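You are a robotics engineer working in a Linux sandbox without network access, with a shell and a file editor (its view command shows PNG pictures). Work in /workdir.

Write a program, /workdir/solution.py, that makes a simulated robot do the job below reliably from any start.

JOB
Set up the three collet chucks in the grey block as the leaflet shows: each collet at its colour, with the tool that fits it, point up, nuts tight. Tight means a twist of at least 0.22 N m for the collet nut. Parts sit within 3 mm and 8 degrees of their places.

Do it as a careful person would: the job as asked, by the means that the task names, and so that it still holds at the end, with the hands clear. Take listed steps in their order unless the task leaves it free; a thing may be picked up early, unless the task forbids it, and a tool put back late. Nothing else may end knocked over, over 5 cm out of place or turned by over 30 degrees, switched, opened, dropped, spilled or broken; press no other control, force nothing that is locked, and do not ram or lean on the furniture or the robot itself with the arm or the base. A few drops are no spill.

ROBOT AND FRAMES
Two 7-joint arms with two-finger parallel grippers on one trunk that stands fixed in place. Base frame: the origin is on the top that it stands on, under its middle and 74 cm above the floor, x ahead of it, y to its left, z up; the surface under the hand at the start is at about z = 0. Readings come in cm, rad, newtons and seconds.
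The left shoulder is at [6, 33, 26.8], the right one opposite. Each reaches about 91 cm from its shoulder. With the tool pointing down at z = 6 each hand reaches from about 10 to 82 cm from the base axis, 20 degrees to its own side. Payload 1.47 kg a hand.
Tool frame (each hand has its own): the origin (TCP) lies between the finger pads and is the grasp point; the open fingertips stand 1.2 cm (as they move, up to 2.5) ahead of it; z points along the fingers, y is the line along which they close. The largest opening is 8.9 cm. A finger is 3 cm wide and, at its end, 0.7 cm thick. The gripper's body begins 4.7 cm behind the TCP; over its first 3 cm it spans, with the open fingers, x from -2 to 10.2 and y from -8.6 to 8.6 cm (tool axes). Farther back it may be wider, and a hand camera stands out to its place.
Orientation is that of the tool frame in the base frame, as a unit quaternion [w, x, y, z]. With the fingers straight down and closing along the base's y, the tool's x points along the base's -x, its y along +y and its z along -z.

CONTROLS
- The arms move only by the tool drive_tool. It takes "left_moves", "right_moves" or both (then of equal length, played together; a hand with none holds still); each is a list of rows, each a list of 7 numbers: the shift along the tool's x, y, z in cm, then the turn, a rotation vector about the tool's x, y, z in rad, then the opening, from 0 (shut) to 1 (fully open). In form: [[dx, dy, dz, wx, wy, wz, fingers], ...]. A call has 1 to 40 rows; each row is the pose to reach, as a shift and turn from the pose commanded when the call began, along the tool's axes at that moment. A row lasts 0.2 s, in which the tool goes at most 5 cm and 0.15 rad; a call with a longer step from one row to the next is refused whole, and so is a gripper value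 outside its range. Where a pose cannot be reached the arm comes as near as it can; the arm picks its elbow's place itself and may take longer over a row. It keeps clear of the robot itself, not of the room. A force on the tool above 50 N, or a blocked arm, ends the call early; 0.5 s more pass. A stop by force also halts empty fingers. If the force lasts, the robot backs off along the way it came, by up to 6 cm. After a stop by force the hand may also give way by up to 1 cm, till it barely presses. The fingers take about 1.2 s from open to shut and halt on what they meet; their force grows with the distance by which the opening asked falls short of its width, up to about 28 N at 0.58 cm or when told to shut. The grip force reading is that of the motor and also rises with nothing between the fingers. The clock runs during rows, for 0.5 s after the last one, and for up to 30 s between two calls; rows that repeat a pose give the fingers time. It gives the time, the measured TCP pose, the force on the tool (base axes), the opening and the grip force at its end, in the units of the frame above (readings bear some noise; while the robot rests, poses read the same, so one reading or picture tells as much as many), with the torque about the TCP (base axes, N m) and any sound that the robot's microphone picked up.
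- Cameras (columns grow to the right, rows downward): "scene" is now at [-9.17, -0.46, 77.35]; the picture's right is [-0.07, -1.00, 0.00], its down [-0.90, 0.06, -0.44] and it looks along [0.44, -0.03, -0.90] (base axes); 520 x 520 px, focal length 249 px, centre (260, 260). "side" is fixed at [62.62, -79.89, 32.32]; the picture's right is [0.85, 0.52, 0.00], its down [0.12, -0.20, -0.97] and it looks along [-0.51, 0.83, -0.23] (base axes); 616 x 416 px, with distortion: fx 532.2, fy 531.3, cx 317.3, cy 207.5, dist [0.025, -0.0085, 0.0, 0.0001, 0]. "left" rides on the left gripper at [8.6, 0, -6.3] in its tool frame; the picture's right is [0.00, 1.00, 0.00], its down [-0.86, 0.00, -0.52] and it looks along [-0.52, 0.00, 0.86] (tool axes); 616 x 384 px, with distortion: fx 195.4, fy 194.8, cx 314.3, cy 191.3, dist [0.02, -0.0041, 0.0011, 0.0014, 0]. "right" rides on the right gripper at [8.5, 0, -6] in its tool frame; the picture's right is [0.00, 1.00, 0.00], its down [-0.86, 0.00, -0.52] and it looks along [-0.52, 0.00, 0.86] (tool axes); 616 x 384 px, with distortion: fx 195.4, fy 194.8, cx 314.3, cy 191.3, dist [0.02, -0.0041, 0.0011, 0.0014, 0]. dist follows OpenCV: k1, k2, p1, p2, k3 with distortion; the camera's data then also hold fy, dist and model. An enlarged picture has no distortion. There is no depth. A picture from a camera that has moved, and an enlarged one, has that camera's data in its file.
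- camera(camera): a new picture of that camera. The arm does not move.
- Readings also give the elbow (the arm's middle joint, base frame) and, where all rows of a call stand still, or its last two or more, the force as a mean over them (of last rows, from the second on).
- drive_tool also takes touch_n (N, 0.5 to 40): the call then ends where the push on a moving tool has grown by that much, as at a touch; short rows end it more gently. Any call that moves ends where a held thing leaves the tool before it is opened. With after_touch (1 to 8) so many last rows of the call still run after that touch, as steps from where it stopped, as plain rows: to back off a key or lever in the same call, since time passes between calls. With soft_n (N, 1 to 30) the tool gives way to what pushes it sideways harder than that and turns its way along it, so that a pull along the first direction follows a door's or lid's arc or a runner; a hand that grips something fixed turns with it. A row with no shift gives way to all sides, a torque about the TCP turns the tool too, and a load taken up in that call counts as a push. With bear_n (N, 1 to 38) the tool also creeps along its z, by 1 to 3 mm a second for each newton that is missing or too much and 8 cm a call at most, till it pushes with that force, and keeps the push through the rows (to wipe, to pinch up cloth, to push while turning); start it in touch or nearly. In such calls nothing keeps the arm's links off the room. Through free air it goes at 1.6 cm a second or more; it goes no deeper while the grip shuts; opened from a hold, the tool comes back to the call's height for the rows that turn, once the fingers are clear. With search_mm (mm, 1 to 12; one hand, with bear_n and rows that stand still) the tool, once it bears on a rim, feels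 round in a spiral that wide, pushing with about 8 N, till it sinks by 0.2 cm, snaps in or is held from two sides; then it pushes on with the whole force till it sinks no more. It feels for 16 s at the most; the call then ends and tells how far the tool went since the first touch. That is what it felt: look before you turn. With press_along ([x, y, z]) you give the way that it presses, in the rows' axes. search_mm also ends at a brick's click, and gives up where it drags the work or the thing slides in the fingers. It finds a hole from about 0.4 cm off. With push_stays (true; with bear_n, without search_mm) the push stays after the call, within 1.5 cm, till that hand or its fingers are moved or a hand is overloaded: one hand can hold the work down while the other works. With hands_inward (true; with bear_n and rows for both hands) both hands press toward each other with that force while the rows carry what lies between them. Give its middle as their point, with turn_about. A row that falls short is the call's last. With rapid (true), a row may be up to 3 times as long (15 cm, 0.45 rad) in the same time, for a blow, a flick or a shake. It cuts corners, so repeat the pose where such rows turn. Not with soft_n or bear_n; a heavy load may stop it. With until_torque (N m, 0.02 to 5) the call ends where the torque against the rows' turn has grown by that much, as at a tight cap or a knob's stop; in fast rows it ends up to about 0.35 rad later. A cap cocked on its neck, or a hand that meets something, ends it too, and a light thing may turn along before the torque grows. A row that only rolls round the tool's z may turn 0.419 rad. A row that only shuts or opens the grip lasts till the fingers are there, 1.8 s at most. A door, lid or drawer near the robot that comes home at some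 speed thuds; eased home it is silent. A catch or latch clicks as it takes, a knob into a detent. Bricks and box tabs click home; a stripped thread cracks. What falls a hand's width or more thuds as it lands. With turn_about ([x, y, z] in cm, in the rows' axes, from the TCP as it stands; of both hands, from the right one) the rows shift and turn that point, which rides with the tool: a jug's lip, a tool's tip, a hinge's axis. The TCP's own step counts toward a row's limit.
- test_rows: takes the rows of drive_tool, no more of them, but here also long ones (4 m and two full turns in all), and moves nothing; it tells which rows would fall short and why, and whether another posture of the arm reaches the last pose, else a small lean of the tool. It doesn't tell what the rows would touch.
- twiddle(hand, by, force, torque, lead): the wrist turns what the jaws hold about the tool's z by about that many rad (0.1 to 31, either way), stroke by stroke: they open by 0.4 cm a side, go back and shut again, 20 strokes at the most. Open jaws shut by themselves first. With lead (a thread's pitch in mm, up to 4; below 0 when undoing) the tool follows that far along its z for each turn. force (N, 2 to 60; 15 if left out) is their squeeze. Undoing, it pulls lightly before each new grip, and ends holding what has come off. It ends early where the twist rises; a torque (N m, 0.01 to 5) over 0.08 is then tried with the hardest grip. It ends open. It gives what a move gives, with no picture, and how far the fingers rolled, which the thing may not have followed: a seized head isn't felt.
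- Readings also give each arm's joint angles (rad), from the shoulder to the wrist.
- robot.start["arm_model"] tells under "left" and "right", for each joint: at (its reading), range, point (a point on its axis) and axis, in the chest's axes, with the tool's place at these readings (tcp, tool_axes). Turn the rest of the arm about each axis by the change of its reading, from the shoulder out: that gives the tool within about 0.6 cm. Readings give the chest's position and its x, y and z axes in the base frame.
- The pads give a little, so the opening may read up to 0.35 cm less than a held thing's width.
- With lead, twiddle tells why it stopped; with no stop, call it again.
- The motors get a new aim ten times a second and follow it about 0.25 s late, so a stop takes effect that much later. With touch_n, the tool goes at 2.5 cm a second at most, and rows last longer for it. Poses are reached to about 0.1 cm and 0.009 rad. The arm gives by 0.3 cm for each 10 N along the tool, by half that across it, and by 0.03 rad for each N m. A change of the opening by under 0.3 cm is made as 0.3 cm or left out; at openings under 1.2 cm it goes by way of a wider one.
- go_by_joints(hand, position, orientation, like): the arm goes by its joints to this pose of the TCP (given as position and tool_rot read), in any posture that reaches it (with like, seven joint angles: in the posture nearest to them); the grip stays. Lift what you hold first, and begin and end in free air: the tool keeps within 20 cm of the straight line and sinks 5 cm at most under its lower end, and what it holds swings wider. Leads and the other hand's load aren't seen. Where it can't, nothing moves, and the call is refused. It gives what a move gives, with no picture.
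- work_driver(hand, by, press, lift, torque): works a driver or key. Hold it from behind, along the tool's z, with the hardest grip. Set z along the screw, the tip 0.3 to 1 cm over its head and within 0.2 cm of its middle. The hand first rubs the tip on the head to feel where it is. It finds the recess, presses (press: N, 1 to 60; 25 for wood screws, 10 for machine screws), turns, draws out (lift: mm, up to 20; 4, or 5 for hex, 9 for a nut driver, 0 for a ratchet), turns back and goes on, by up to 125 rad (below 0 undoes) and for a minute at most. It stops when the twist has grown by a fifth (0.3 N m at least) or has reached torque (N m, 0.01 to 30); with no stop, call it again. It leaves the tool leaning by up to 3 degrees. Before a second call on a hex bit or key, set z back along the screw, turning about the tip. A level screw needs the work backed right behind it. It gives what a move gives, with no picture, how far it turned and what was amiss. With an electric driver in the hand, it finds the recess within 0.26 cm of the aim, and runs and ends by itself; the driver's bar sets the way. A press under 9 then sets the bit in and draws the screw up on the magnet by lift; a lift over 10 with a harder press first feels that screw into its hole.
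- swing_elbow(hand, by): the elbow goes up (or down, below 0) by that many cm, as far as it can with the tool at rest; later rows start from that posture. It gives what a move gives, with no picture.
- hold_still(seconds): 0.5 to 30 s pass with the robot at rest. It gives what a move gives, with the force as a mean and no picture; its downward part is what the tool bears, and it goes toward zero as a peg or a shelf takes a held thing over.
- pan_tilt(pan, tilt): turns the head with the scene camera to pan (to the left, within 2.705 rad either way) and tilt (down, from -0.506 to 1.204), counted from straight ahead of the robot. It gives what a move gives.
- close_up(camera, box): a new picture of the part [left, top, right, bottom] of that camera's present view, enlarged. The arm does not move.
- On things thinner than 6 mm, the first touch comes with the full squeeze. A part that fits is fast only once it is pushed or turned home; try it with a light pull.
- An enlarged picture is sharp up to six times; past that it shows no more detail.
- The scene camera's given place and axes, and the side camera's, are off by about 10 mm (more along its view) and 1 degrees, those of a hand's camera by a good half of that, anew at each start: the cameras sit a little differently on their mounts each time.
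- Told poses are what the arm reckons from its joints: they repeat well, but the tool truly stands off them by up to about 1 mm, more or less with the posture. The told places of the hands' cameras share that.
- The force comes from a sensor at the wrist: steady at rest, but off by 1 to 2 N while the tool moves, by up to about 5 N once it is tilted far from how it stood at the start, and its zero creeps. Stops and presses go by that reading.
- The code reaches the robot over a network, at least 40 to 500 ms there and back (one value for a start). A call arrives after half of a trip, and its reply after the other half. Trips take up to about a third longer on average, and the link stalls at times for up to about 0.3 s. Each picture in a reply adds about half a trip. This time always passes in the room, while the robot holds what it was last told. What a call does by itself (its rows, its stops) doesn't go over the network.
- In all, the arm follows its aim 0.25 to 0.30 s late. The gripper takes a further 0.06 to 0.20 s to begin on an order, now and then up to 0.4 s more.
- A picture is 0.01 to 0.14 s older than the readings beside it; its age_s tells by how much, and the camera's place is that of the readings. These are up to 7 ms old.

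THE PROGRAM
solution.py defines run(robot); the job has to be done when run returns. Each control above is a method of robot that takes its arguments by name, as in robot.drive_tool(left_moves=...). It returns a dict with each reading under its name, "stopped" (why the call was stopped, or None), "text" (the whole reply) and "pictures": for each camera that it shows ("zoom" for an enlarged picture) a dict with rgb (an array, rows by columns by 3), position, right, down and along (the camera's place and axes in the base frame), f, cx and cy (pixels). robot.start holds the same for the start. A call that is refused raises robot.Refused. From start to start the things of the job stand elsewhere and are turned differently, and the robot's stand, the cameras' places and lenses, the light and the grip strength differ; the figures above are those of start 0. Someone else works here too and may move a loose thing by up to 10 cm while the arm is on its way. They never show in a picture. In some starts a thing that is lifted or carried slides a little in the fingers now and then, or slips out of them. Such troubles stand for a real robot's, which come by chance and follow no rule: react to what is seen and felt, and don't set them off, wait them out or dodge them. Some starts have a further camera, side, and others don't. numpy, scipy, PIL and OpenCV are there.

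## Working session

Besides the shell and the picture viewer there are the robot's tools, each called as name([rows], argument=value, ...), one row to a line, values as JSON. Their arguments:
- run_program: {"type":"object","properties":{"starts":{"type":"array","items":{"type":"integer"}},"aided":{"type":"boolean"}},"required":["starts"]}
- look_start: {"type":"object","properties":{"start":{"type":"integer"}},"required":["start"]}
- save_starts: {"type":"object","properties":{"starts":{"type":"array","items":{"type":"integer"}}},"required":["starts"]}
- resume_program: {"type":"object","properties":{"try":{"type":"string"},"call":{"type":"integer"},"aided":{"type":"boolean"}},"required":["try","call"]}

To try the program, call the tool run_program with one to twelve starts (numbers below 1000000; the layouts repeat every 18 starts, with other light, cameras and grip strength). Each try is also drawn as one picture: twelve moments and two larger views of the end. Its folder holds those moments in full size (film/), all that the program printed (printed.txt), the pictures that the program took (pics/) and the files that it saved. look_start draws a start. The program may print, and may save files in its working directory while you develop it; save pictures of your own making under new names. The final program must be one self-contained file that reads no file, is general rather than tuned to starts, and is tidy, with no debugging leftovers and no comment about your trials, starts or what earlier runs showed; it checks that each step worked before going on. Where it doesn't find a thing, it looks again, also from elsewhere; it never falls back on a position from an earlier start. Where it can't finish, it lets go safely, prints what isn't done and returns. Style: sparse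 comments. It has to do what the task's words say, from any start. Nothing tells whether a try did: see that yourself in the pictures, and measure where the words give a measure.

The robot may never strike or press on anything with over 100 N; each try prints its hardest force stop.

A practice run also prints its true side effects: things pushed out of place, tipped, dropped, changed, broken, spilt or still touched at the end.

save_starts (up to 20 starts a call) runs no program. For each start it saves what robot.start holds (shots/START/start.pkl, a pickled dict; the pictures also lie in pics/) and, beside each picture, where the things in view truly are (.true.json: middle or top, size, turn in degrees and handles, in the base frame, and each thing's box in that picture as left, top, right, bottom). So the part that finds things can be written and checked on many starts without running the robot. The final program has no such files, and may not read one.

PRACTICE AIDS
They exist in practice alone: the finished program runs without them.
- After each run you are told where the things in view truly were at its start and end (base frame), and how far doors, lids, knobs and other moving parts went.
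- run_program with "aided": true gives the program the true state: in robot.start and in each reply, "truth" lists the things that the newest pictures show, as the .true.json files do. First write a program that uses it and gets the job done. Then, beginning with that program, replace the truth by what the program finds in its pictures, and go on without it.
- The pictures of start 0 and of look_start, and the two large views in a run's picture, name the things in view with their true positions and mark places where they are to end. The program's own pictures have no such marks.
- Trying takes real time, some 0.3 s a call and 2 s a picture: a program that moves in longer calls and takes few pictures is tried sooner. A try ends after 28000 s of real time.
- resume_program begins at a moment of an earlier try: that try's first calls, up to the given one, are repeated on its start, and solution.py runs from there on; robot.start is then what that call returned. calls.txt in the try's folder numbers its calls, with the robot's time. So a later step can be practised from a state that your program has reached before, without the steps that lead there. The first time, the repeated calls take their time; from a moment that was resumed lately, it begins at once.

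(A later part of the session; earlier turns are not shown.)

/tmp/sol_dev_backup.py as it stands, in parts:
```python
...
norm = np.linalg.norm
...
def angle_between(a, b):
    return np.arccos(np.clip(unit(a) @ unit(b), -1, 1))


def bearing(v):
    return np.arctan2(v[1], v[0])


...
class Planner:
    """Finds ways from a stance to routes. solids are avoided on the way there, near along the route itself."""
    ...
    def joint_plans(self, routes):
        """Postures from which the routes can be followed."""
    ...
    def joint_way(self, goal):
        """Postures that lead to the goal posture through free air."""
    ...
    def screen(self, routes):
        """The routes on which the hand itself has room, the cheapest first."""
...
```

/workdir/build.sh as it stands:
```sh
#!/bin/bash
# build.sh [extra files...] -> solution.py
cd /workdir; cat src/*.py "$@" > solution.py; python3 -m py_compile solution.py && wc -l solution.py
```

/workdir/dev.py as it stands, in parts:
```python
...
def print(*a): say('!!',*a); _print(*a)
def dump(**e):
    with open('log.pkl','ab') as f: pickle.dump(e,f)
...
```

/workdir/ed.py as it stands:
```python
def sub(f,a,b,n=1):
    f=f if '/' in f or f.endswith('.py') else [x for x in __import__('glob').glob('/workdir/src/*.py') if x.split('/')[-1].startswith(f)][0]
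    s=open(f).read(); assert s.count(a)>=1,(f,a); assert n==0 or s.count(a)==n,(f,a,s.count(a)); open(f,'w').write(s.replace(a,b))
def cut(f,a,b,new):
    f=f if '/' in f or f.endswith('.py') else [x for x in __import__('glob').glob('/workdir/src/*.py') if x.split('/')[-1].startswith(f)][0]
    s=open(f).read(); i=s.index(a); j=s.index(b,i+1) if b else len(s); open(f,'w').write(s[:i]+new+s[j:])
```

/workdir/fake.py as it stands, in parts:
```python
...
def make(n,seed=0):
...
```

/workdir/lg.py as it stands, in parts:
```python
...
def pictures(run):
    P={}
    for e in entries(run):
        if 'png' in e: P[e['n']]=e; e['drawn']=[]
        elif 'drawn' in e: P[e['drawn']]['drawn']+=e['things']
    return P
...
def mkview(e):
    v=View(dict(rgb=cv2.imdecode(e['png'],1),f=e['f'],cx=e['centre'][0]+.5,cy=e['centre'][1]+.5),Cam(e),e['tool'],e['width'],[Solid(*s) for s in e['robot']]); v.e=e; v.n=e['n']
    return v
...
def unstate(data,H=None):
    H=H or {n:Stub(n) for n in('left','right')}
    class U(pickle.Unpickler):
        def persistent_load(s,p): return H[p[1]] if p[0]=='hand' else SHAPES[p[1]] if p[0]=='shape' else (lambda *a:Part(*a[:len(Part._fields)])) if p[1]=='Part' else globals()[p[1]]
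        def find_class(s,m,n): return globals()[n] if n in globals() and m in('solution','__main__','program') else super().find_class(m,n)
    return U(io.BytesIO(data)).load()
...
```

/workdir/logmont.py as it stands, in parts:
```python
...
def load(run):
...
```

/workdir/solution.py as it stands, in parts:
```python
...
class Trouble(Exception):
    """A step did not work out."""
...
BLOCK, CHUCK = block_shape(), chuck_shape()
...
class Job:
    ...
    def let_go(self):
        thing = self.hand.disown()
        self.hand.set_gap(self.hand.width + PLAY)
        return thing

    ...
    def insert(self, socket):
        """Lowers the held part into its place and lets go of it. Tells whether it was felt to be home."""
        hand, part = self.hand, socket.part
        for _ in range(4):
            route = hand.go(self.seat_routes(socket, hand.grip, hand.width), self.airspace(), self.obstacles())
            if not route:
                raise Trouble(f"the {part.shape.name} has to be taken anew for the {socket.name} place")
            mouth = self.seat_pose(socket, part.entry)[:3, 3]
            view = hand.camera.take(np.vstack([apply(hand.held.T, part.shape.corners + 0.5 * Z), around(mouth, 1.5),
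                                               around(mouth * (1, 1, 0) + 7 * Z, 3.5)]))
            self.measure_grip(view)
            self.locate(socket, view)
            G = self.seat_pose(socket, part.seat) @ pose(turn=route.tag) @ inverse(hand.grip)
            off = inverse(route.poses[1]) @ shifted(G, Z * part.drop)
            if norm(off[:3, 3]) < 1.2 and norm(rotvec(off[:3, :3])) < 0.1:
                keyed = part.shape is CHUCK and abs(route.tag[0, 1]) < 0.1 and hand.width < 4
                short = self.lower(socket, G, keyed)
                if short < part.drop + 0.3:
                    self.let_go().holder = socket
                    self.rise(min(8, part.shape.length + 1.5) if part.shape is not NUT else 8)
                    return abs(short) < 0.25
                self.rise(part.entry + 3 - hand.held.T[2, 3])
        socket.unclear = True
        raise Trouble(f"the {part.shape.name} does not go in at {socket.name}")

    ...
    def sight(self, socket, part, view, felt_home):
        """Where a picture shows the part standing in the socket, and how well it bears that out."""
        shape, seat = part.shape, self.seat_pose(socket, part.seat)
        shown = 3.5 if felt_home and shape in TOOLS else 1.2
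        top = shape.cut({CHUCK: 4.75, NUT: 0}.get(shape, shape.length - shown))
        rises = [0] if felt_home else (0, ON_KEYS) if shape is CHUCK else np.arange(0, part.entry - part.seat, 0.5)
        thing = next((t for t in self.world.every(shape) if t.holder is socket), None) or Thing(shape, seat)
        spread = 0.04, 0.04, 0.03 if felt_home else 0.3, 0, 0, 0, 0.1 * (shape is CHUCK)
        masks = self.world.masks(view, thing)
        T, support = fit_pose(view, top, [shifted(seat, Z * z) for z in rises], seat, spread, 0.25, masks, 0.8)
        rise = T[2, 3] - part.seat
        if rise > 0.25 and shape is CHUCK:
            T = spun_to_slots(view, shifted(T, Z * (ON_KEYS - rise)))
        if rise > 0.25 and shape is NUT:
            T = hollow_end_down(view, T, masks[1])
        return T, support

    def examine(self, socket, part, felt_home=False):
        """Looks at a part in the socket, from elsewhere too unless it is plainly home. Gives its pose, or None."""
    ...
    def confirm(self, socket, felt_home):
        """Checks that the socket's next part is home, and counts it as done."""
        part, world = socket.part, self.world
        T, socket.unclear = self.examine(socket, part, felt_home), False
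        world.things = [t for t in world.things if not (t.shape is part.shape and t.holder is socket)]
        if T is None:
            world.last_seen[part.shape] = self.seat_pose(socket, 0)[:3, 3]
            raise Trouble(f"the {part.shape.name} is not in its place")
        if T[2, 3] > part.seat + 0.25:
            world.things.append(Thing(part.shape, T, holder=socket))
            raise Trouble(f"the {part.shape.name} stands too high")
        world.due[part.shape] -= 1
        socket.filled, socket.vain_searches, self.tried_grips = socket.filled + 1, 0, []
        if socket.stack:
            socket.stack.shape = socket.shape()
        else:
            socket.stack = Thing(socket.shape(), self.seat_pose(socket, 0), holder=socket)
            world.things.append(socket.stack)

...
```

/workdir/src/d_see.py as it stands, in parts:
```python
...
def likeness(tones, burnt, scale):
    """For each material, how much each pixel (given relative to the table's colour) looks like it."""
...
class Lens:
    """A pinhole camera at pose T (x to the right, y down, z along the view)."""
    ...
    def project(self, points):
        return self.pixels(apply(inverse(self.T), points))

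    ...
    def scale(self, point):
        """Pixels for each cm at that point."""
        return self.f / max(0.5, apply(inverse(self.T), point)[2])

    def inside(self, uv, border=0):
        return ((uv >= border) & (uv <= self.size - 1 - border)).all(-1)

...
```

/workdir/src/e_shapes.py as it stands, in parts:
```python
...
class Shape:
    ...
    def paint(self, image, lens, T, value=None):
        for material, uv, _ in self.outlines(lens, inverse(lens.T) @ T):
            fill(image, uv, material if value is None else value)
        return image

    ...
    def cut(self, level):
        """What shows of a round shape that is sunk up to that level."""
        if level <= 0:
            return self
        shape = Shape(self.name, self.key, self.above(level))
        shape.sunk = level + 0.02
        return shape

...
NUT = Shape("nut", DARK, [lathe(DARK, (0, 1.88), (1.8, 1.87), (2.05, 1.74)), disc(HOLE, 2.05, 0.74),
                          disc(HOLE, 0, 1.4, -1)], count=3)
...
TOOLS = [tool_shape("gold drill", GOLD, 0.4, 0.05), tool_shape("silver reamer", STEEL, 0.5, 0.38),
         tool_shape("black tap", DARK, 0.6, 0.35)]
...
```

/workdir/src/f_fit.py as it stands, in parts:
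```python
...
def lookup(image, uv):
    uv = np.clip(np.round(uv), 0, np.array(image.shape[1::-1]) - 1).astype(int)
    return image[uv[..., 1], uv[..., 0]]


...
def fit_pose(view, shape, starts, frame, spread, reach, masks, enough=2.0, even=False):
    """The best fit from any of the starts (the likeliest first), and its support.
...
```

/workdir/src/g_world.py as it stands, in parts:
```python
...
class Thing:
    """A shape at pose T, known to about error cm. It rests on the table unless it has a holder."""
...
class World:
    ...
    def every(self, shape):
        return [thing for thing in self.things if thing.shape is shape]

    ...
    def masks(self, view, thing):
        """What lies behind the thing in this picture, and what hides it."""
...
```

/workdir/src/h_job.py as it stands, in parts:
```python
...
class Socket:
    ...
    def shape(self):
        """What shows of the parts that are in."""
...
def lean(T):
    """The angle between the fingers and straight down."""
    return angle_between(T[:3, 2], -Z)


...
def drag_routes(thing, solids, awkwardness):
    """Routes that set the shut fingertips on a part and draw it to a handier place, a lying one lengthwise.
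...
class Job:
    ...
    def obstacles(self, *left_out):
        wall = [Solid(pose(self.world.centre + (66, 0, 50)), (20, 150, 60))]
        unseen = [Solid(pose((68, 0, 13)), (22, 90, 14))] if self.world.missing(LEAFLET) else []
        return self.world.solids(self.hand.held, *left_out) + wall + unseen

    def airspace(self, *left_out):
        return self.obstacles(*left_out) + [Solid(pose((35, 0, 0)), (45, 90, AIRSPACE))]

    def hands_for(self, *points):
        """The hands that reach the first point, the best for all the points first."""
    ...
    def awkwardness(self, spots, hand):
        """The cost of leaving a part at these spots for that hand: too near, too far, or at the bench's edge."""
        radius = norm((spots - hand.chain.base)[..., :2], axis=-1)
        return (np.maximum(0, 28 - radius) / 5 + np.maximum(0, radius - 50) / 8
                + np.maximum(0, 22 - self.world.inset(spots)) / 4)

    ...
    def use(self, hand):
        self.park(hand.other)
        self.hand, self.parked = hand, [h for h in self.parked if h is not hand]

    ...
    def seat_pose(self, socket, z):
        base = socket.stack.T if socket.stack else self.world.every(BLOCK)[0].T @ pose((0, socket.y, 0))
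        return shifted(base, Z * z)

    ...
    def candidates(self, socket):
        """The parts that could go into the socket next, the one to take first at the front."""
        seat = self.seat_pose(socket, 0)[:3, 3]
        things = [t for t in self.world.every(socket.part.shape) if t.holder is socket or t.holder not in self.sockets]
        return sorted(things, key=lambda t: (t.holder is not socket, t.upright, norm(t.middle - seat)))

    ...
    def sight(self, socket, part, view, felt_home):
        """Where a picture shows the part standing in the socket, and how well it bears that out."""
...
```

View /workdir/v/a.png

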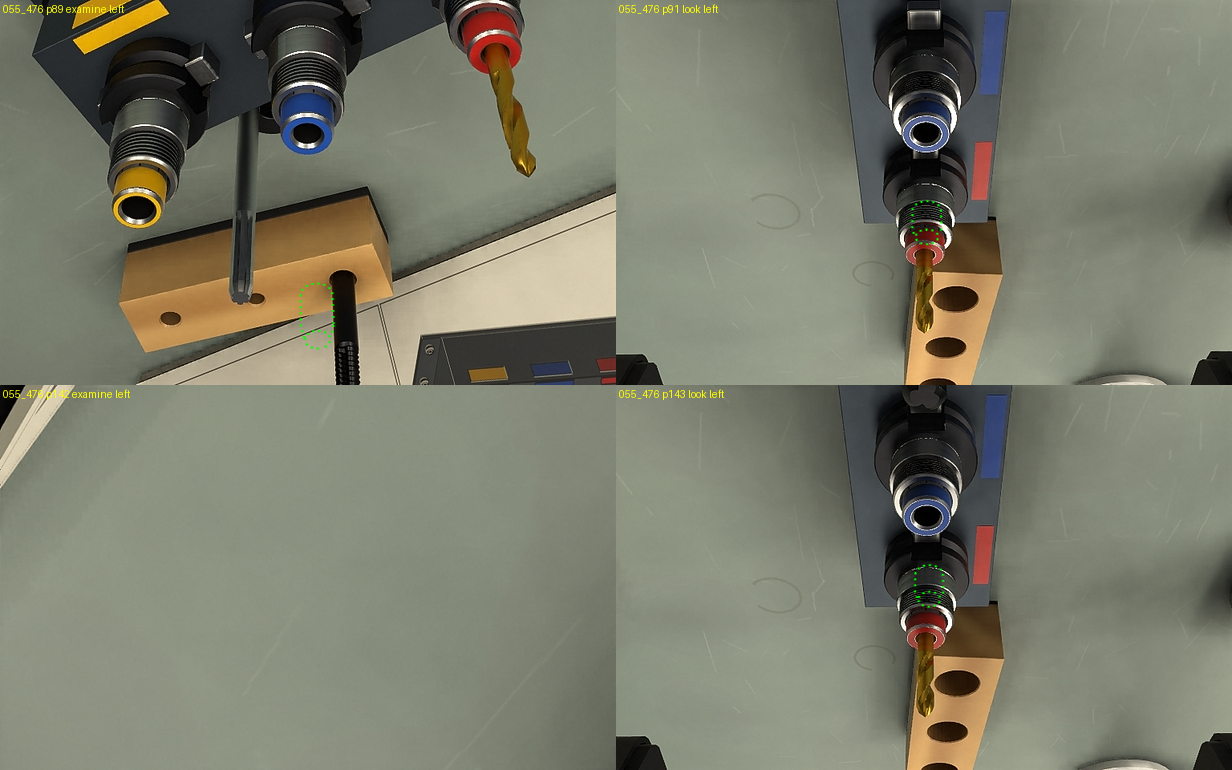

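```bash
cd /workdir && for s in 468 474 475; do echo == $s; awk '/SABOTAGE/{l=NR} {a[NR]=$0} END{for(i=l;i<l+75;i++)print a[i]}' runs/055_start$s/say.txt | grep -v "refine grey\|observe\|go look" | cut -c1-210 | head -36; done
```

```text
== 468
[454 p86 1064s] SABOTAGE drop nut [ 27.15 -17.74  15.74]
[455 p86 1065s] ['heard: thud']
[456 p86 1066s] !! yellow: the nut slipped out of the fingers
[466 p88 1077s] go approach right FAILED
[468 p88 1080s] go approach left FAILED
[468 p88 1080s] go approach left FAILED
[470 p88 1081s] go approach right FAILED
[470 p88 1082s] go approach right FAILED
[472 p88 1083s] go approach left FAILED
[472 p88 1083s] go approach left FAILED
[474 p88 1084s] go approach right FAILED
[477 p89 1089s] !! yellow: the nut could not be gripped where it was
[478 p89 1090s] go approach right FAILED
[480 p89 1093s] go approach left FAILED
[480 p89 1093s] go approach left FAILED
[482 p89 1094s] go approach right FAILED
[482 p89 1094s] go approach right FAILED
[484 p89 1095s] go approach left FAILED
[484 p89 1095s] go approach left FAILED
[486 p89 1097s] go approach right FAILED
[488 p89 1101s] REFUSED go_by_joints [ 12.7 -24.6  13.8] it found no way there; nothing moved
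[489 p89 1104s] REFUSED go_by_joints [ 12.7 -24.6  13.8] it found no way there; nothing moved
[492 p89 1107s] TEST (row 1: the arm would meet the robot's body; short by 2.7 cm and 0.0 rad; another posture of the arm reaches the last pose)
[497 p89 1114s] TEST (row 1: the arm would meet the robot's body; short by 3.1 cm and 0.0 rad; another posture of the arm reaches the last pose)
[499 p89 1118s] go drag right [ 10.4 -18.2   6.6] yaw -106 pitch -30 cost 4.0
[501 p89 1121s]  feel False tcp [ 12.28 -25.99  10.98] foot None F [1.0, -0.9, 1.2] w 0.0
[506 p90 1128s] DRAG False nut [('collet nut', [27.0, 2.5, 10.7], 0), ('collet nut', [27.0, -5.0, 10.6], 0), ('collet nut', [12.3, -26.1, 1.9], 90)]
[506 p90 1128s] !! yellow: the nut could not be gripped where it was
[509 p91 1132s] go approach right FAILED
[512 p91 1136s] go approach left FAILED
[512 p91 1136s] go approach left FAILED
[514 p91 1137s] go approach right FAILED
[514 p91 1138s] go approach right FAILED
[516 p91 1139s] go approach left FAILED
[516 p91 1140s] go approach left FAILED
[518 p91 1141s] go approach right FAILED
== 474
[163 p33 359s] SABOTAGE drop red collet [ 20.61 -25.13  19.33]
[164 p33 359s] ['heard: thud']
[165 p33 360s] !! red: the red collet slipped out of the fingers
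[175 p35 390s] !! red: the red collet could not be gripped where it was
[177 p35 397s] go drag right [ 12.9 -13.   10.2] yaw 93 pitch 25 cost 3.8
[179 p35 400s]  feel False tcp [ 19.47 -22.97  10.14] foot None F [-0.2, 0.1, -0.1] w 0.0
[185 p36 417s] DRAG True red collet [('red collet', [12.0, -27.1, 1.0], 90)]
[185 p36 417s] !! red: the red collet could not be gripped where it was
[188 p37 426s] go approach right FAILED
[190 p37 430s] go approach left FAILED
[190 p37 430s] go approach left FAILED
[192 p37 431s] go approach right FAILED
[192 p37 432s] go approach right FAILED
[194 p37 434s] go approach left FAILED
[194 p37 435s] go approach left FAILED
[196 p37 437s] go approach right FAILED
[201 p38 451s] !! red: the red collet could not be gripped where it was
[202 p38 452s] go approach right FAILED
[205 p38 456s] go approach left FAILED
[205 p38 456s] go approach left FAILED
[207 p38 457s] go approach right FAILED
[207 p38 457s] go approach right FAILED
[209 p38 459s] go approach left FAILED
[209 p38 460s] go approach left FAILED
[211 p38 462s] go approach right FAILED
[211 p38 464s] go drag right FAILED
[213 p38 467s] go drag left FAILED
[213 p38 467s] DRAG False red collet [('red collet', [12.0, -27.1, 1.0], 90)]
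[213 p38 467s] !! red: the red collet could not be gripped where it was
[218 p39 476s] go approach left FAILED
[221 p39 480s] go approach right FAILED
[221 p39 481s] go approach right FAILED
[223 p39 482s] go approach left FAILED
[223 p39 483s] go approach left FAILED
[225 p39 485s] go approach right FAILED
[225 p39 485s] go approach right FAILED
== 475
[38 p9 139s] SABOTAGE drop chuck [17.42  9.88 18.59]
[39 p9 140s] ['heard: thud']
[40 p9 141s] !! red: the chuck slipped out of the fingers
[46 p9 148s] go approach right [32.4  6.2  9.4] yaw 120 pitch 0 cost 0.0
[50 p11 160s]  refine chuck sup 0.85 [32.06  6.28  0.  ] true-est [ 0.04 -0.08  0.  ] tilt 0/0.0 yaw -0.1
[55 p11 168s] go insert right [22.2 -2.4 11.5] yaw 117 pitch -0 cost 0.0
[56 p12 169s]  fit chuck sup 0.86 foot [22.17 -2.37 11.86] d [-0.12 -0.04  0.17] deg [ 0.5 -0.3  0.4]
[56 p12 169s]  GRIP prior true-est [ 0.06 -0.09  0.03] tilt 0/0.1 yaw 0.0 | post true-est [ 0.06 -0.09 -0.02] tilt 0/0.1 yaw 0.2
[56 p12 169s]  fit grey block sup 0.91 foot [21.89 -9.81 -0.  ] d [-0.32  0.18  0.  ] deg [0.  0.  0.3]
[58 p12 176s]  feel False tcp [21.9  -2.38 10.04] foot [21.93 -2.39  0.64] F [0.3, 0.0, -3.3] w 3.09
[61 p13 178s]  SIGHT True chuck sup 0.83 dz -0.02 true-est [ 0.09 -0.17  0.1 ] tilt 1/0.0 yaw 1.7
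[61 p13 178s] ===== fill blue 0
[75 p17 191s] mount [ 8.25 -0.11 -6.71] 0.96
[78 p18 195s] go approach left [38.  27.6  9.4] yaw 75 pitch 0 cost 0.0
[82 p20 208s]  refine chuck sup 0.88 [37.63 27.67  0.  ] true-est [-0.03  0.03  0.  ] tilt 0/0.0 yaw -0.3
[87 p20 219s] go insert left [21.9 -9.8 11.6] yaw -12 pitch -0 cost 0.0
[88 p21 219s]  fit chuck sup 0.84 foot [21.93 -9.86 11.86] d [-0.06 -0.01  0.12] deg [-0.   0.2 -2.8]
[88 p21 219s]  GRIP prior true-est [-0.01  0.04 -0.02] tilt 0/0.1 yaw 2.8 | post true-est [-0.01  0.04 -0.04] tilt 0/0.1 yaw 1.4
[88 p21 219s]  fit grey block sup 0.96 foot [ 21.98 -10.    -0.  ] d [ 0.06 -0.15  0.  ] deg [ 0.  0. -0.]
[89 p21 229s]  feel False tcp [ 21.95 -10.02  10.13] foot [ 21.96 -10.02   0.67] F [0.4, -0.9, -3.4] w 3.0
[92 p22 232s]  SIGHT True chuck sup 0.85 dz 0.00 true-est [-0.02  0.02  0.08] tilt 0/0.0 yaw 0.3
[92 p22 232s] ===== fill yellow 0
[102 p24 254s] go approach right FAILED
[104 p24 255s] go approach left FAILED
[106 p24 256s] go approach right FAILED
[108 p24 257s] go approach left FAILED
[110 p24 259s] go approach right FAILED
[112 p24 260s] go approach left FAILED
[114 p24 262s] go approach right FAILED
[116 p24 263s] go approach left FAILED
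[123 p25 273s] !! yellow: the chuck could not be gripped where it was
[123 p25 273s] go approach right FAILED
[126 p25 278s] go approach left FAILED
[126 p25 278s] go approach left FAILED
[128 p25 279s] go approach right FAILED
[129 p25 284s] TEST (row 1: the arm would meet the robot's body; short by 69.6 cm and 1.937 rad; no clear posture reaches the last pose from here; it does with the tool t
```

```bash
cd /workdir && grep -l "sight" *.py | grep -v solution; cat sb.py | head -50; ls runs | cut -d_ -f1 | uniq -c | tail -30 | tr '\n' ' '
```

```text
cb.py
dev.py
s3.py
sb.py
# sight benchmark for tools: present (felt home) and absent (same picture, shifted to an empty socket)
from lg import *
import collections
C=collections.defaultdict(list)
for d in sorted(glob.glob('/workdir/runs/04[036]*_start*')):
    run=d.split('/')[-1].replace('start','')
    for n,e in pictures(run).items():
        if not e['tag'].startswith('examine'): continue
        st,_=unstate(e['state']); j=object.__new__(Job); j.__dict__.update(st)
        s=next((s for s in j.sockets if s.filled==2 and any(t.holder is s and t.shape in TOOLS for t in j.world.things)),None)
        if not s: continue
        v=mkview(e); T,sup=j.sight(s,s.part,v,True); C[s.name].append(sup)
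        if sup<.6: print(run,n,s.name,round(sup,2))
        k=j.sockets.index(s)
        if k<2 and j.sockets[k+1].filled==2:
            o=j.sockets[k+1]
            if v.inside(v.project(j.seat_pose(o,14)[:3,3]),10): C['absent',o.name].append(j.sight(o,o.part,v,True)[1])
for k in C: print(k,len(C[k]),np.percentile(C[k],[0,5,25,50,95,100]))
      4 026       4 027       6 028       4 029       4 030      12 031       8 032       3 033       1 034       1 035       1 036      12 037       1 038       1 039      12 040       1 041       1 042      12 043       1 044       1 045      12 046      12 047      12 048      12 049       1 050       3 051       1 052      12 053       1 054      12 055 
```

```bash
cd /workdir && cat > sb2.py <<'E'
# sight of tools not felt home: present / absent in any picture that shows the socket closely
from lg import *
import collections, multiprocessing as mp
cv2.setNumThreads(1)
def one(d):
    run=d.split('/')[-1].replace('start',''); out=[]
    for n,e in pictures(run).items():
        if e['tag'].split()[0] not in('examine','look','insert'): continue
        st,H=unstate(e['state']); j=object.__new__(Job); j.__dict__.update(st); v=None
        for s in j.sockets:
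            if s.filled not in(2,3) or not s.stack: continue
            part=s.parts[2]; tip=j.seat_pose(s,15.4)[:3,3]
            L=Lens(e['T'],e['f'],e['centre'],(616,384))
            if not L.inside(L.project(np.array([tip,tip-4*Z])),15).all() or L.scale(tip)<14 or norm(tip-e['T'][:3,3])>32: continue
            if any(t.shape in TOOLS+[NUT] and t.holder and t.holder not in j.sockets and norm((t.middle-tip)[:2])<4 for t in j.world.things): continue
            v=v or mkview(e)
            if lookup(v.blocked,v.project(np.array([tip,tip-3*Z]))).any(): continue
            there=s.filled==3 or any(t.holder is s and t.shape in TOOLS for t in j.world.things)
            if '476' in run and s.name=='blue': there=False
            f=s.filled; s.filled=2; sh=s.stack.shape; s.stack.shape=s.shape()
            T,sup=j.sight(s,part,v,False)
            thing=next((t for t in j.world.every(part.shape) if t.holder is s),None) or Thing(part.shape,T); masks=j.world.masks(v,thing)
            long=fit_pose(v,part.shape.cut(part.shape.length-3.5),[T],T,(.04,.04,.03,0,0,0,0),.25,masks)[1]
            sil=cv2.erode(part.shape.cut(part.entry-T[2,3]).paint(np.zeros(v.size[::-1],np.uint8),v,T,1),np.ones((5,5)))>0
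            col=s.parts[1].shape.key; ring=(masks[0]==col); 
            hid=(sil&ring); 
            out.append((run,n,s.name,there,sup,T[2,3]-part.seat,long,hid.sum()/v.scale(tip-4*Z)**2,(v.likeness[col]*sil).sum()/v.scale(tip-4*Z)**2,np.degrees(angle_between(e['T'][:3,3]-tip,Z))))
            s.filled=f; s.stack.shape=sh
    return out
if __name__=='__main__':
    with mp.Pool(2) as p: R=sum(p.map(one,sorted(glob.glob('/workdir/runs/04[67]_start*')+glob.glob('/workdir/runs/055_start*')),1),[])
    pickle.dump(R,open('sb2.pkl','wb'))
    for name in('red','blue','yellow'):
        for th in(True,False):
            A=np.array([r[4:] for r in R if r[2]==name and r[3]==th])
            if len(A): print(name,th,len(A),'sup',np.percentile(A[:,0],[0,10,50,90,100]),'long',np.percentile(A[:,2],[0,10,50,90,100]),'ring',np.percentile(A[:,4],[0,10,50,90,100]))
E
export OMP_NUM_THREADS=1 OPENBLAS_NUM_THREADS=1; time python3 sb2.py
```

```text
red True 101 sup [0.   0.35 0.77 0.9  1.  ] long [0.   0.53 0.8  0.91 1.  ] ring [0.   0.   0.03 0.31 0.45]
red False 18 sup [0.   0.   0.19 0.56 0.7 ] long [0.   0.   0.07 0.21 0.25] ring [0.03 0.06 0.21 0.26 0.34]
blue True 102 sup [0.   0.42 0.76 0.93 1.  ] long [0.   0.45 0.79 0.91 1.  ] ring [0.   0.   0.23 0.34 0.53]
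blue False 64 sup [0.04 0.09 0.34 0.6  0.91] long [0.   0.07 0.22 0.42 0.63] ring [0.   0.13 0.27 0.95 4.88]
yellow True 109 sup [0.24 0.55 0.72 0.92 1.  ] long [0.19 0.57 0.75 0.97 1.  ] ring [0.   0.   0.01 0.05 0.3 ]
yellow False 27 sup [0.   0.   0.2  0.57 0.7 ] long [0.   0.   0.15 0.51 0.8 ] ring [0.   0.   0.08 0.21 0.41]
real	0m32.784s
user	0m59.398s
sys	0m4.992s
```

```bash
cd /workdir && python3 - <<'E'
import pickle,numpy as np
R=pickle.load(open('sb2.pkl','rb'))
for nm,f in dict(sup=lambda r:r[4],both=lambda r:min(r[4],r[6]+.05),mean=lambda r:(r[4]+r[6])/2).items():
    for th in(.5,.6):
        print(nm,th,'present %.2f'%np.mean([f(r)>th for r in R if r[3]]),'absent %.3f'%np.mean([f(r)>th for r in R if not r[3]]))
print([(r[:3],round(r[4],2),round(r[6],2),round(r[9])) for r in R if not r[3] and min(r[4],r[6]+.05)>.5])
print('present, dz>0.25:',np.mean([r[5]>.25 for r in R if r[3] and r[4]>.6]))
E
grep -h "SIGHT False" runs/04[0367]*/say.txt runs/05[35]*/say.txt | grep -c "drill\|reamer\|tap"; grep -h "SIGHT True" runs/04[0367]*/say.txt runs/05[35]*/say.txt | grep -c "drill\|reamer\|tap"
```

```text
sup 0.5 present 0.86 absent 0.165
sup 0.6 present 0.77 absent 0.092
both 0.5 present 0.85 absent 0.055
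both 0.6 present 0.76 absent 0.018
mean 0.5 present 0.89 absent 0.083
mean 0.6 present 0.83 absent 0.055
[(('046_416', 36, 'blue'), np.float64(0.85), np.float64(0.5), 78), (('046_418', 46, 'yellow'), np.float64(0.7), np.float64(0.8), 3), (('055_470', 49, 'blue'), np.float64(0.7), np.float64(0.52), 78), (('055_474', 66, 'yellow'), np.float64(0.6), np.float64(0.6), 5), (('055_477', 65, 'yellow'), np.float64(0.65), np.float64(0.6), 100), (('055_479', 52, 'blue'), np.float64(0.6), np.float64(0.54), 19)]
present, dz>0.25: 0.07083333333333333
28
201
```

```bash
cd /workdir && python3 - <<'E'
from ed import *
sub('h','''        rise = T[2, 3] - part.seat
        if rise > 0.25 and shape is CHUCK:''','''        if shape in TOOLS and not felt_home:
            support = min(support, 0.05 + fit_pose(view, shape.cut(5.3), [T], seat, spread, 0.25, masks)[1])
        rise = T[2, 3] - part.seat
        if rise > 0.25 and shape is CHUCK:''')
sub('h','''                    self.let_go().holder = socket
''','''                    self.let_go().holder, socket.unclear = socket, False
''')
sub('h','''        """Checks that the socket's next part is home, and counts it as done."""
        part, world = socket.part, self.world
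        T, socket.unclear = self.examine(socket, part, felt_home), False
''','''        """Checks that the socket's next part is home, and counts it as done. A tool is too thin to go by sight alone."""
        part, world = socket.part, self.world
        unproven = socket.unclear and part.shape in TOOLS
        T, socket.unclear = self.examine(socket, part, felt_home), False
''')
sub('h','''        if T[2, 3] > part.seat + 0.25:
            world.things.append(Thing(part.shape, T, holder=socket))
            raise Trouble(f"the {part.shape.name} stands too high")
''','''        if unproven or T[2, 3] > part.seat + 0.25:
            world.things.append(Thing(part.shape, T, holder=socket))
            raise Trouble(f"the {part.shape.name} has to be set in again")
''')
E
./build.sh; awk 'length>120' solution.py; export OMP_NUM_THREADS=1; python3 sb2.py;  python3 lg.py 055_476:66,69,70,121 cols=2
```

```text
2235 solution.py
        """Checks that the socket's next part is home, and counts it as done. A tool is too thin to go by sight alone."""
red True 101 sup [0.   0.35 0.77 0.87 1.  ] long [0.   0.53 0.8  0.91 1.  ] ring [0.   0.   0.03 0.31 0.45]
red False 18 sup [0.   0.   0.12 0.25 0.3 ] long [0.   0.   0.07 0.21 0.25] ring [0.03 0.06 0.21 0.26 0.34]
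blue True 102 sup [0.   0.42 0.75 0.91 1.  ] long [0.   0.45 0.79 0.91 1.  ] ring [0.   0.   0.23 0.34 0.53]
blue False 64 sup [0.04 0.09 0.27 0.43 0.59] long [0.   0.07 0.22 0.42 0.63] ring [0.   0.13 0.27 0.95 4.88]
yellow True 109 sup [0.24 0.53 0.71 0.92 1.  ] long [0.19 0.57 0.75 0.97 1.  ] ring [0.   0.   0.01 0.05 0.3 ]
yellow False 27 sup [0.   0.   0.16 0.53 0.7 ] long [0.   0.   0.15 0.51 0.8 ] ring [0.   0.   0.08 0.21 0.41]
```

View /workdir/v/a.png

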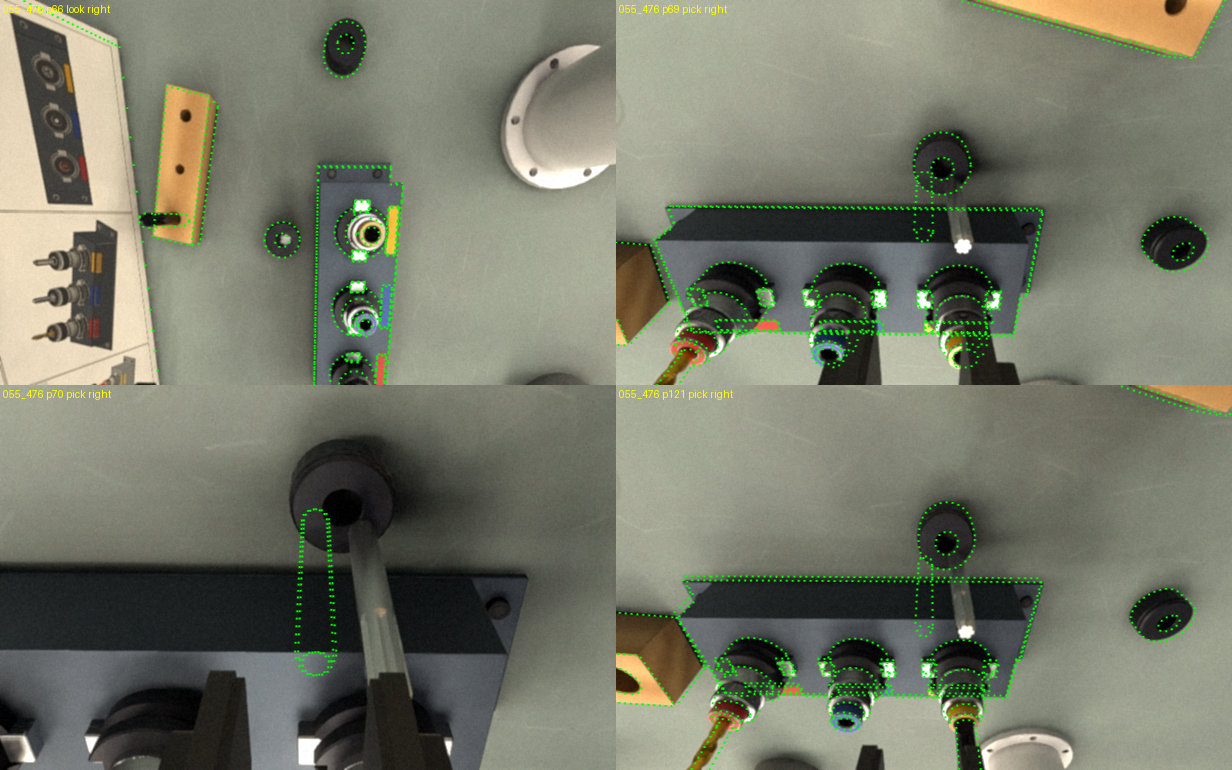

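```bash
cd /workdir && python3 - <<'E'
from ed import *
sub('h','''        """Checks that the socket's next part is home, and counts it as done. A tool is too thin to go by sight alone."""''','''        """Checks that the socket's next part is home, and counts it as done. A stray tool has to be felt first."""''')
E
sed -n '497,506p' runs/055_start468/calls.txt | cut -c1-260; grep -n "drag\|DRAG\|feel\|REFUSED\|TEST" runs/055_start468/say.txt | awk -F'[][ ]' '$2>486' | cut -c1-200 | head -50; export OMP_NUM_THREADS=1; python3 lg.py 055_468:88,89,90,91 cols=2
```

```text
497 1280.1 s drive_tool
498 1282.1 s drive_tool
499 1282.7 s test_rows
500 1287.3 s drive_tool
501 1289.8 s drive_tool
502 1290.0 s close_up
503 1291.2 s test_rows
504 1294.1 s drive_tool
505 1294.3 s close_up
506 1296.4 s test_rows
278:[488 p89 1101s] REFUSED go_by_joints [ 12.7 -24.6  13.8] it found no way there; nothing moved
279:[489 p89 1104s] REFUSED go_by_joints [ 12.7 -24.6  13.8] it found no way there; nothing moved
280:[492 p89 1107s] TEST (row 1: the arm would meet the robot's body; short by 2.7 cm and 0.0 rad; another posture of the arm reaches the last pose)
281:[497 p89 1114s] TEST (row 1: the arm would meet the robot's body; short by 3.1 cm and 0.0 rad; another posture of the arm reaches the last pose)
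282:[499 p89 1118s] go drag right [ 10.4 -18.2   6.6] yaw -106 pitch -30 cost 4.0
283:[501 p89 1121s]  feel False tcp [ 12.28 -25.99  10.98] foot None F [1.0, -0.9, 1.2] w 0.0
286:[506 p90 1128s] DRAG False nut [('collet nut', [27.0, 2.5, 10.7], 0), ('collet nut', [27.0, -5.0, 10.6], 0), ('collet nut', [12.3, -26.1, 1.9], 90)]
310:[534 p92 1161s] TEST (row 1: the arm would meet the robot's body; short by 4.1 cm and 0.0 rad; another posture of the arm reaches the last pose)
311:[537 p92 1169s] TEST (row 1: the arm would meet the robot's body; short by 4.1 cm and 0.0 rad; another posture of the arm reaches the last pose)
312:[540 p92 1172s] REFUSED go_by_joints [ 12.6 -24.7  13.8] it found no way there; nothing moved
313:[542 p92 1175s] REFUSED go_by_joints [ 12.6 -24.7  19.8] it found no way there; nothing moved
314:[543 p92 1178s] REFUSED go_by_joints [ 12.6 -24.7  13.8] it found no way there; nothing moved
315:[548 p92 1183s] REFUSED go_by_joints [ 16.9 -20.8  30.4] it found no way there; nothing moved
316:[548 p92 1186s] go drag right FAILED
317:[551 p92 1190s] go drag left FAILED
318:[551 p92 1190s] DRAG False nut [('collet nut', [27.0, 2.5, 10.7], 0), ('collet nut', [27.0, -5.0, 10.6], 0), ('collet nut', [12.3, -26.1, 1.9], 90)]
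349:[617 p105 1291s] TEST (row 20: the arm would meet the other arm; short by 0.5 cm and 0.07 rad; no clear posture reaches the last pose from here)
393:[672 p116 1358s] REFUSED go_by_joints [ 12.7 -24.7  13.8] it found no way there; nothing moved
394:[673 p116 1360s] REFUSED go_by_joints [ 12.7 -24.7  13.8] it found no way there; nothing moved
395:[675 p116 1362s] REFUSED go_by_joints [ 13.6 -25.7  13.8] it found no way there; nothing moved
396:[678 p116 1367s] REFUSED go_by_joints [ 13.6 -25.7  13.8] it found no way there; nothing moved
397:[679 p116 1371s] REFUSED go_by_joints [ 13.5 -25.7  61.8] it found no way there; nothing moved
398:[679 p116 1371s] go drag right FAILED
399:[682 p116 1375s] go drag left FAILED
400:[682 p116 1375s] DRAG False nut [('collet nut', [27.0, 2.5, 10.7], 0), ('collet nut', [27.0, -5.0, 10.6], 0), ('collet nut', [12.3, -26.1, 1.9], 90)]
423:[707 p118 1408s] go drag left FAILED
424:[712 p118 1414s] REFUSED go_by_joints [ 12.5 -24.6  13.8] it found no way there; nothing moved
425:[713 p118 1416s] REFUSED go_by_joints [ 12.5 -24.6  13.8] it found no way there; nothing moved
426:[716 p118 1419s] REFUSED go_by_joints [ 13.5 -25.6  13.8] it found no way there; nothing moved
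427:[718 p118 1421s] REFUSED go_by_joints [ 12.5 -24.6  13.8] it found no way there; nothing moved
428:[721 p118 1424s] REFUSED go_by_joints [ 13.5 -25.6  13.8] it found no way there; nothing moved
429:[721 p118 1426s] go drag right FAILED
430:[721 p118 1426s] DRAG False nut [('collet nut', [27.0, 2.5, 10.7], 0), ('collet nut', [27.0, -5.0, 10.6], 0), ('collet nut', [12.3, -26.1, 1.9], 90)]
504:[843 p142 1593s] REFUSED go_by_joints [ 12.7 -24.6  13.8] it found no way there; nothing moved
505:[844 p142 1594s] REFUSED go_by_joints [ 12.7 -24.6  13.8] it found no way there; nothing moved
506:[847 p142 1597s] TEST (row 1: the arm would meet the robot's body; short by 2.6 cm and 0.0 rad; another posture of the arm reaches the last pose)
507:[853 p142 1604s] TEST (row 1: the arm would meet the robot's body; short by 3.1 cm and 0.0 rad; another posture of the arm reaches the last pose)
508:[855 p142 1608s] go drag right [ 10.3 -18.2   6.6] yaw -106 pitch -30 cost 4.0
509:[857 p142 1611s]  feel False tcp [ 12.27 -26.04  10.97] foot None F [0.8, -0.6, 1.3] w 0.0
512:[863 p143 1617s] DRAG False nut [('collet nut', [27.0, 2.5, 10.7], 0), ('collet nut', [27.0, -5.0, 10.6], 0), ('collet nut', [12.3, -26.1, 1.9], 90)]
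535:[888 p145 1643s] REFUSED go_by_joints [ 12.7 -24.6  13.8] it found no way there; nothing moved
536:[889 p145 1645s] REFUSED go_by_joints [ 12.7 -24.6  13.8] it found no way there; nothing moved
537:[892 p145 1648s] TEST (row 1: the arm would meet the robot's body; short by 2.6 cm and 0.0 rad; another posture of the arm reaches the last pose)
538:[898 p145 1654s] TEST (row 1: the arm would meet the robot's body; short by 3.0 cm and 0.0 rad; another posture of the arm reaches the last pose)
539:[900 p145 1658s] go drag right [ 10.3 -18.2   6.6] yaw -106 pitch -30 cost 4.0
540:[902 p145 1660s]  feel False tcp [ 12.25 -25.99  10.97] foot None F [0.9, -1.0, 1.2] w 0.0
543:[908 p146 1666s] DRAG False nut [('collet nut', [27.0, 2.5, 10.7], 0), ('collet nut', [27.0, -5.0, 10.6], 0), ('collet nut', [12.3, -26.1, 1.9], 90)]
579:[983 p161 1769s] REFUSED go_by_joints [-12.   24.   67.5] it found no way there; nothing moved
623:[1043 p172 1840s] go drag right [ 21.6 -34.5   6.2] yaw 12 pitch 60 cost 4.7
624:[1045 p172 1844s]  feel False tcp [ 13.57 -25.63   6.26] foot None F [-0.7, 0.2, 2.5] w 0.0
```

View /workdir/v/a.png

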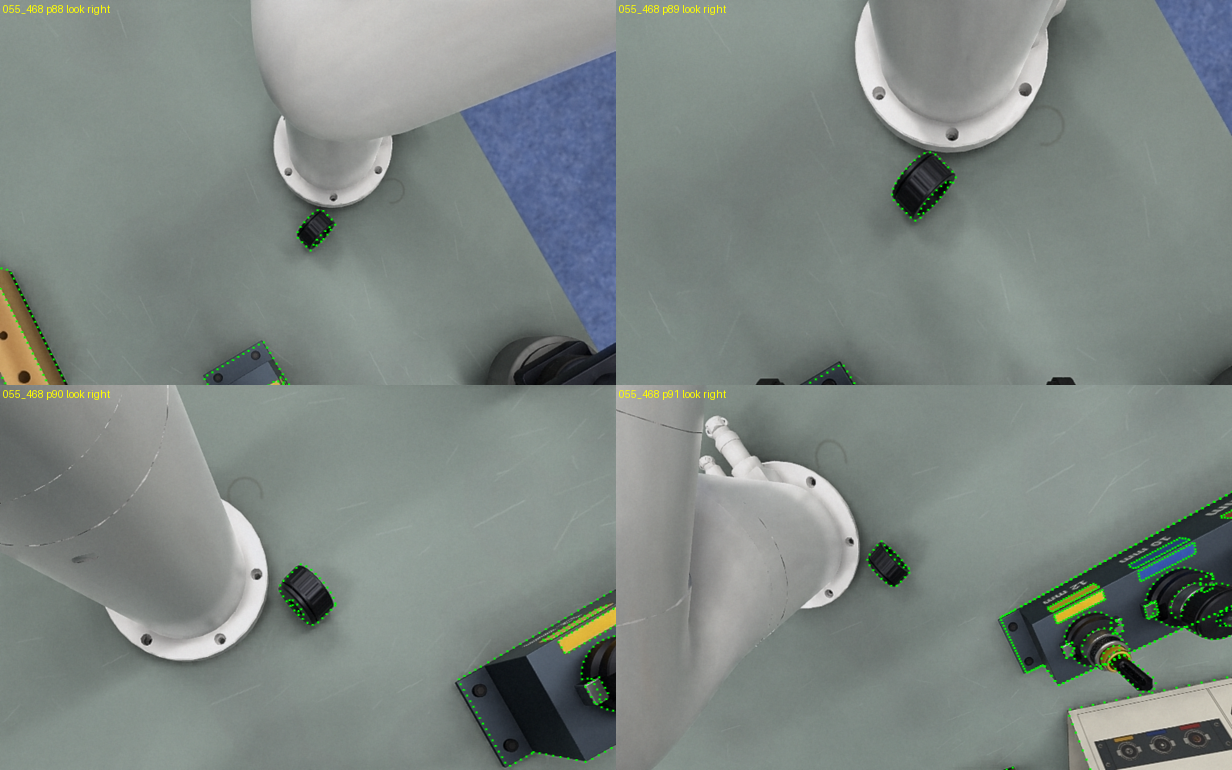

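```bash
cd /workdir && cat > t12.py <<'E'
# replay the planning for a stuck part: python3 t12.py RUN PIC
from fake import *
import fake, collections
def load(run,pic):
    r,j=make(int(run.split('_')[1])%18); e=pictures(run)[pic]; st,H=unstate(e['state'],{h.name:h for h in j.hands})
    j.world,j.sockets=st['world'],st['sockets']; j.parked=[]
    return r,j
if __name__=='__main__':
    fake.VERBOSE=True
    r,j=load(sys.argv[1],int(sys.argv[2])); s=min(j.sockets,key=lambda s:s.filled); t=j.candidates(s)[0]; print(t.shape.name,t.middle,t.axis)
    near=j.obstacles(t)
    for hand in j.hands_for(t.middle):
        j.use(hand); routes=drag_routes(t,near+j.stands,lambda spot:j.awkwardness(spot,hand))
        P=Planner(hand,hand.stance,j.airspace(),near); sc=P.screen(routes)
        print(hand.name,len(routes),len(sc),collections.Counter(round(np.degrees(lean(x.poses[1]))) for x in sc))
        for k in range(0,len(sc),16):
            pl=[p for p in P.joint_plans(sc[k:k+16]) if p.cost<99]
            for p in sorted(pl,key=lambda p:p.cost)[:3]:
                G=p.route.poses[1]; print('  ',k,'cost %.1f'%p.cost,'lean %.0f dir %.0f'%(np.degrees(lean(G)),np.degrees(bearing(-G[:3,2]))),'pull',(p.route.poses[2]-G)[:2,3],'q',p.q,'way',P.joint_way(p.q) is not None)
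E
export OMP_NUM_THREADS=1 OPENBLAS_NUM_THREADS=1; python3 t12.py 055_468 91
```

```text
Traceback (most recent call last):
  File "/workdir/t12.py", line 10, in <module>
    r,j=load(sys.argv[1],int(sys.argv[2])); s=min(j.sockets,key=lambda s:s.filled); t=j.candidates(s)[0]; print(t.shape.name,t.middle,t.axis)
                                                                                      ~~~~~~~~~~~~~~~^^^
IndexError: list index out of range
```

```bash
cd /workdir && export OMP_NUM_THREADS=1 OPENBLAS_NUM_THREADS=1; python3 t12.py 055_468 90
```

```text
nut [ 12.34 -26.05   1.88] [ 0.24 -0.97  0.  ]
right 576 74 Counter({45: 30, 30: 26, 60: 18})
   0 cost 6.8 lean 30 dir 74 pull [-2.89 11.65] q [ 0.7  -0.93  0.41  2.96  0.12  1.56 -0.45] way True
   0 cost 6.8 lean 30 dir 44 pull [-2.89 11.65] q [ 0.78 -0.83  0.02  2.95  0.03  1.55  0.01] way True
   0 cost 6.8 lean 30 dir 44 pull [-2.89 11.65] q [ 0.23 -0.96  0.58  2.93  0.32  1.63 -0.37] way True
   16 cost 7.3 lean 30 dir 74 pull [-1.93  7.76] q [ 0.69 -0.93  0.42  2.96  0.13  1.56 -0.45] way True
   16 cost 7.3 lean 30 dir 44 pull [-1.93  7.76] q [ 0.72 -0.84  0.08  2.95  0.06  1.55 -0.02] way True
   16 cost 7.3 lean 30 dir 44 pull [-1.93  7.76] q [ 0.18 -0.99  0.63  2.93  0.34  1.65 -0.41] way True
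   32 cost 6.6 lean 60 dir 74 pull [-0.96  3.88] q [-0.24 -0.72  1.45  2.64  0.25  1.7   2.49] way True
   32 cost 6.9 lean 60 dir 74 pull [1.11 3.84] q [-0.23 -0.69  1.44  2.64  0.24  1.69  2.51] way True
   32 cost 8.0 lean 30 dir 74 pull [ 3.32 11.53] q [ 0.47 -1.04  0.65  2.95  0.27  1.61 -0.64] way True
   48 cost 7.1 lean 60 dir 14 pull [1.11 3.84] q [ 1.79 -0.73 -1.43  2.66 -0.23  1.67 -2.46] way True
   48 cost 8.3 lean 30 dir 44 pull [11.53 -3.32] q [ 0.06 -1.08  0.75  2.92  0.42  1.7  -0.52] way True
   48 cost 8.3 lean 30 dir 44 pull [11.53 -3.32] q [ 0.67 -0.84  0.14  2.95  0.08  1.56 -0.06] way True
   64 cost 8.8 lean 30 dir 44 pull [-0.96  3.88] q [ 0.65 -0.84  0.15  2.95  0.09  1.56 -0.07] way True
   64 cost 8.8 lean 30 dir 44 pull [-0.96  3.88] q [ 0.13 -1.02  0.68  2.93  0.37  1.66 -0.46] way True
   64 cost 9.0 lean 30 dir 74 pull [11.53 -3.32] q [ 0.34 -1.14  0.78  2.94  0.36  1.65 -0.77] way True
left 576 0 Counter()
```

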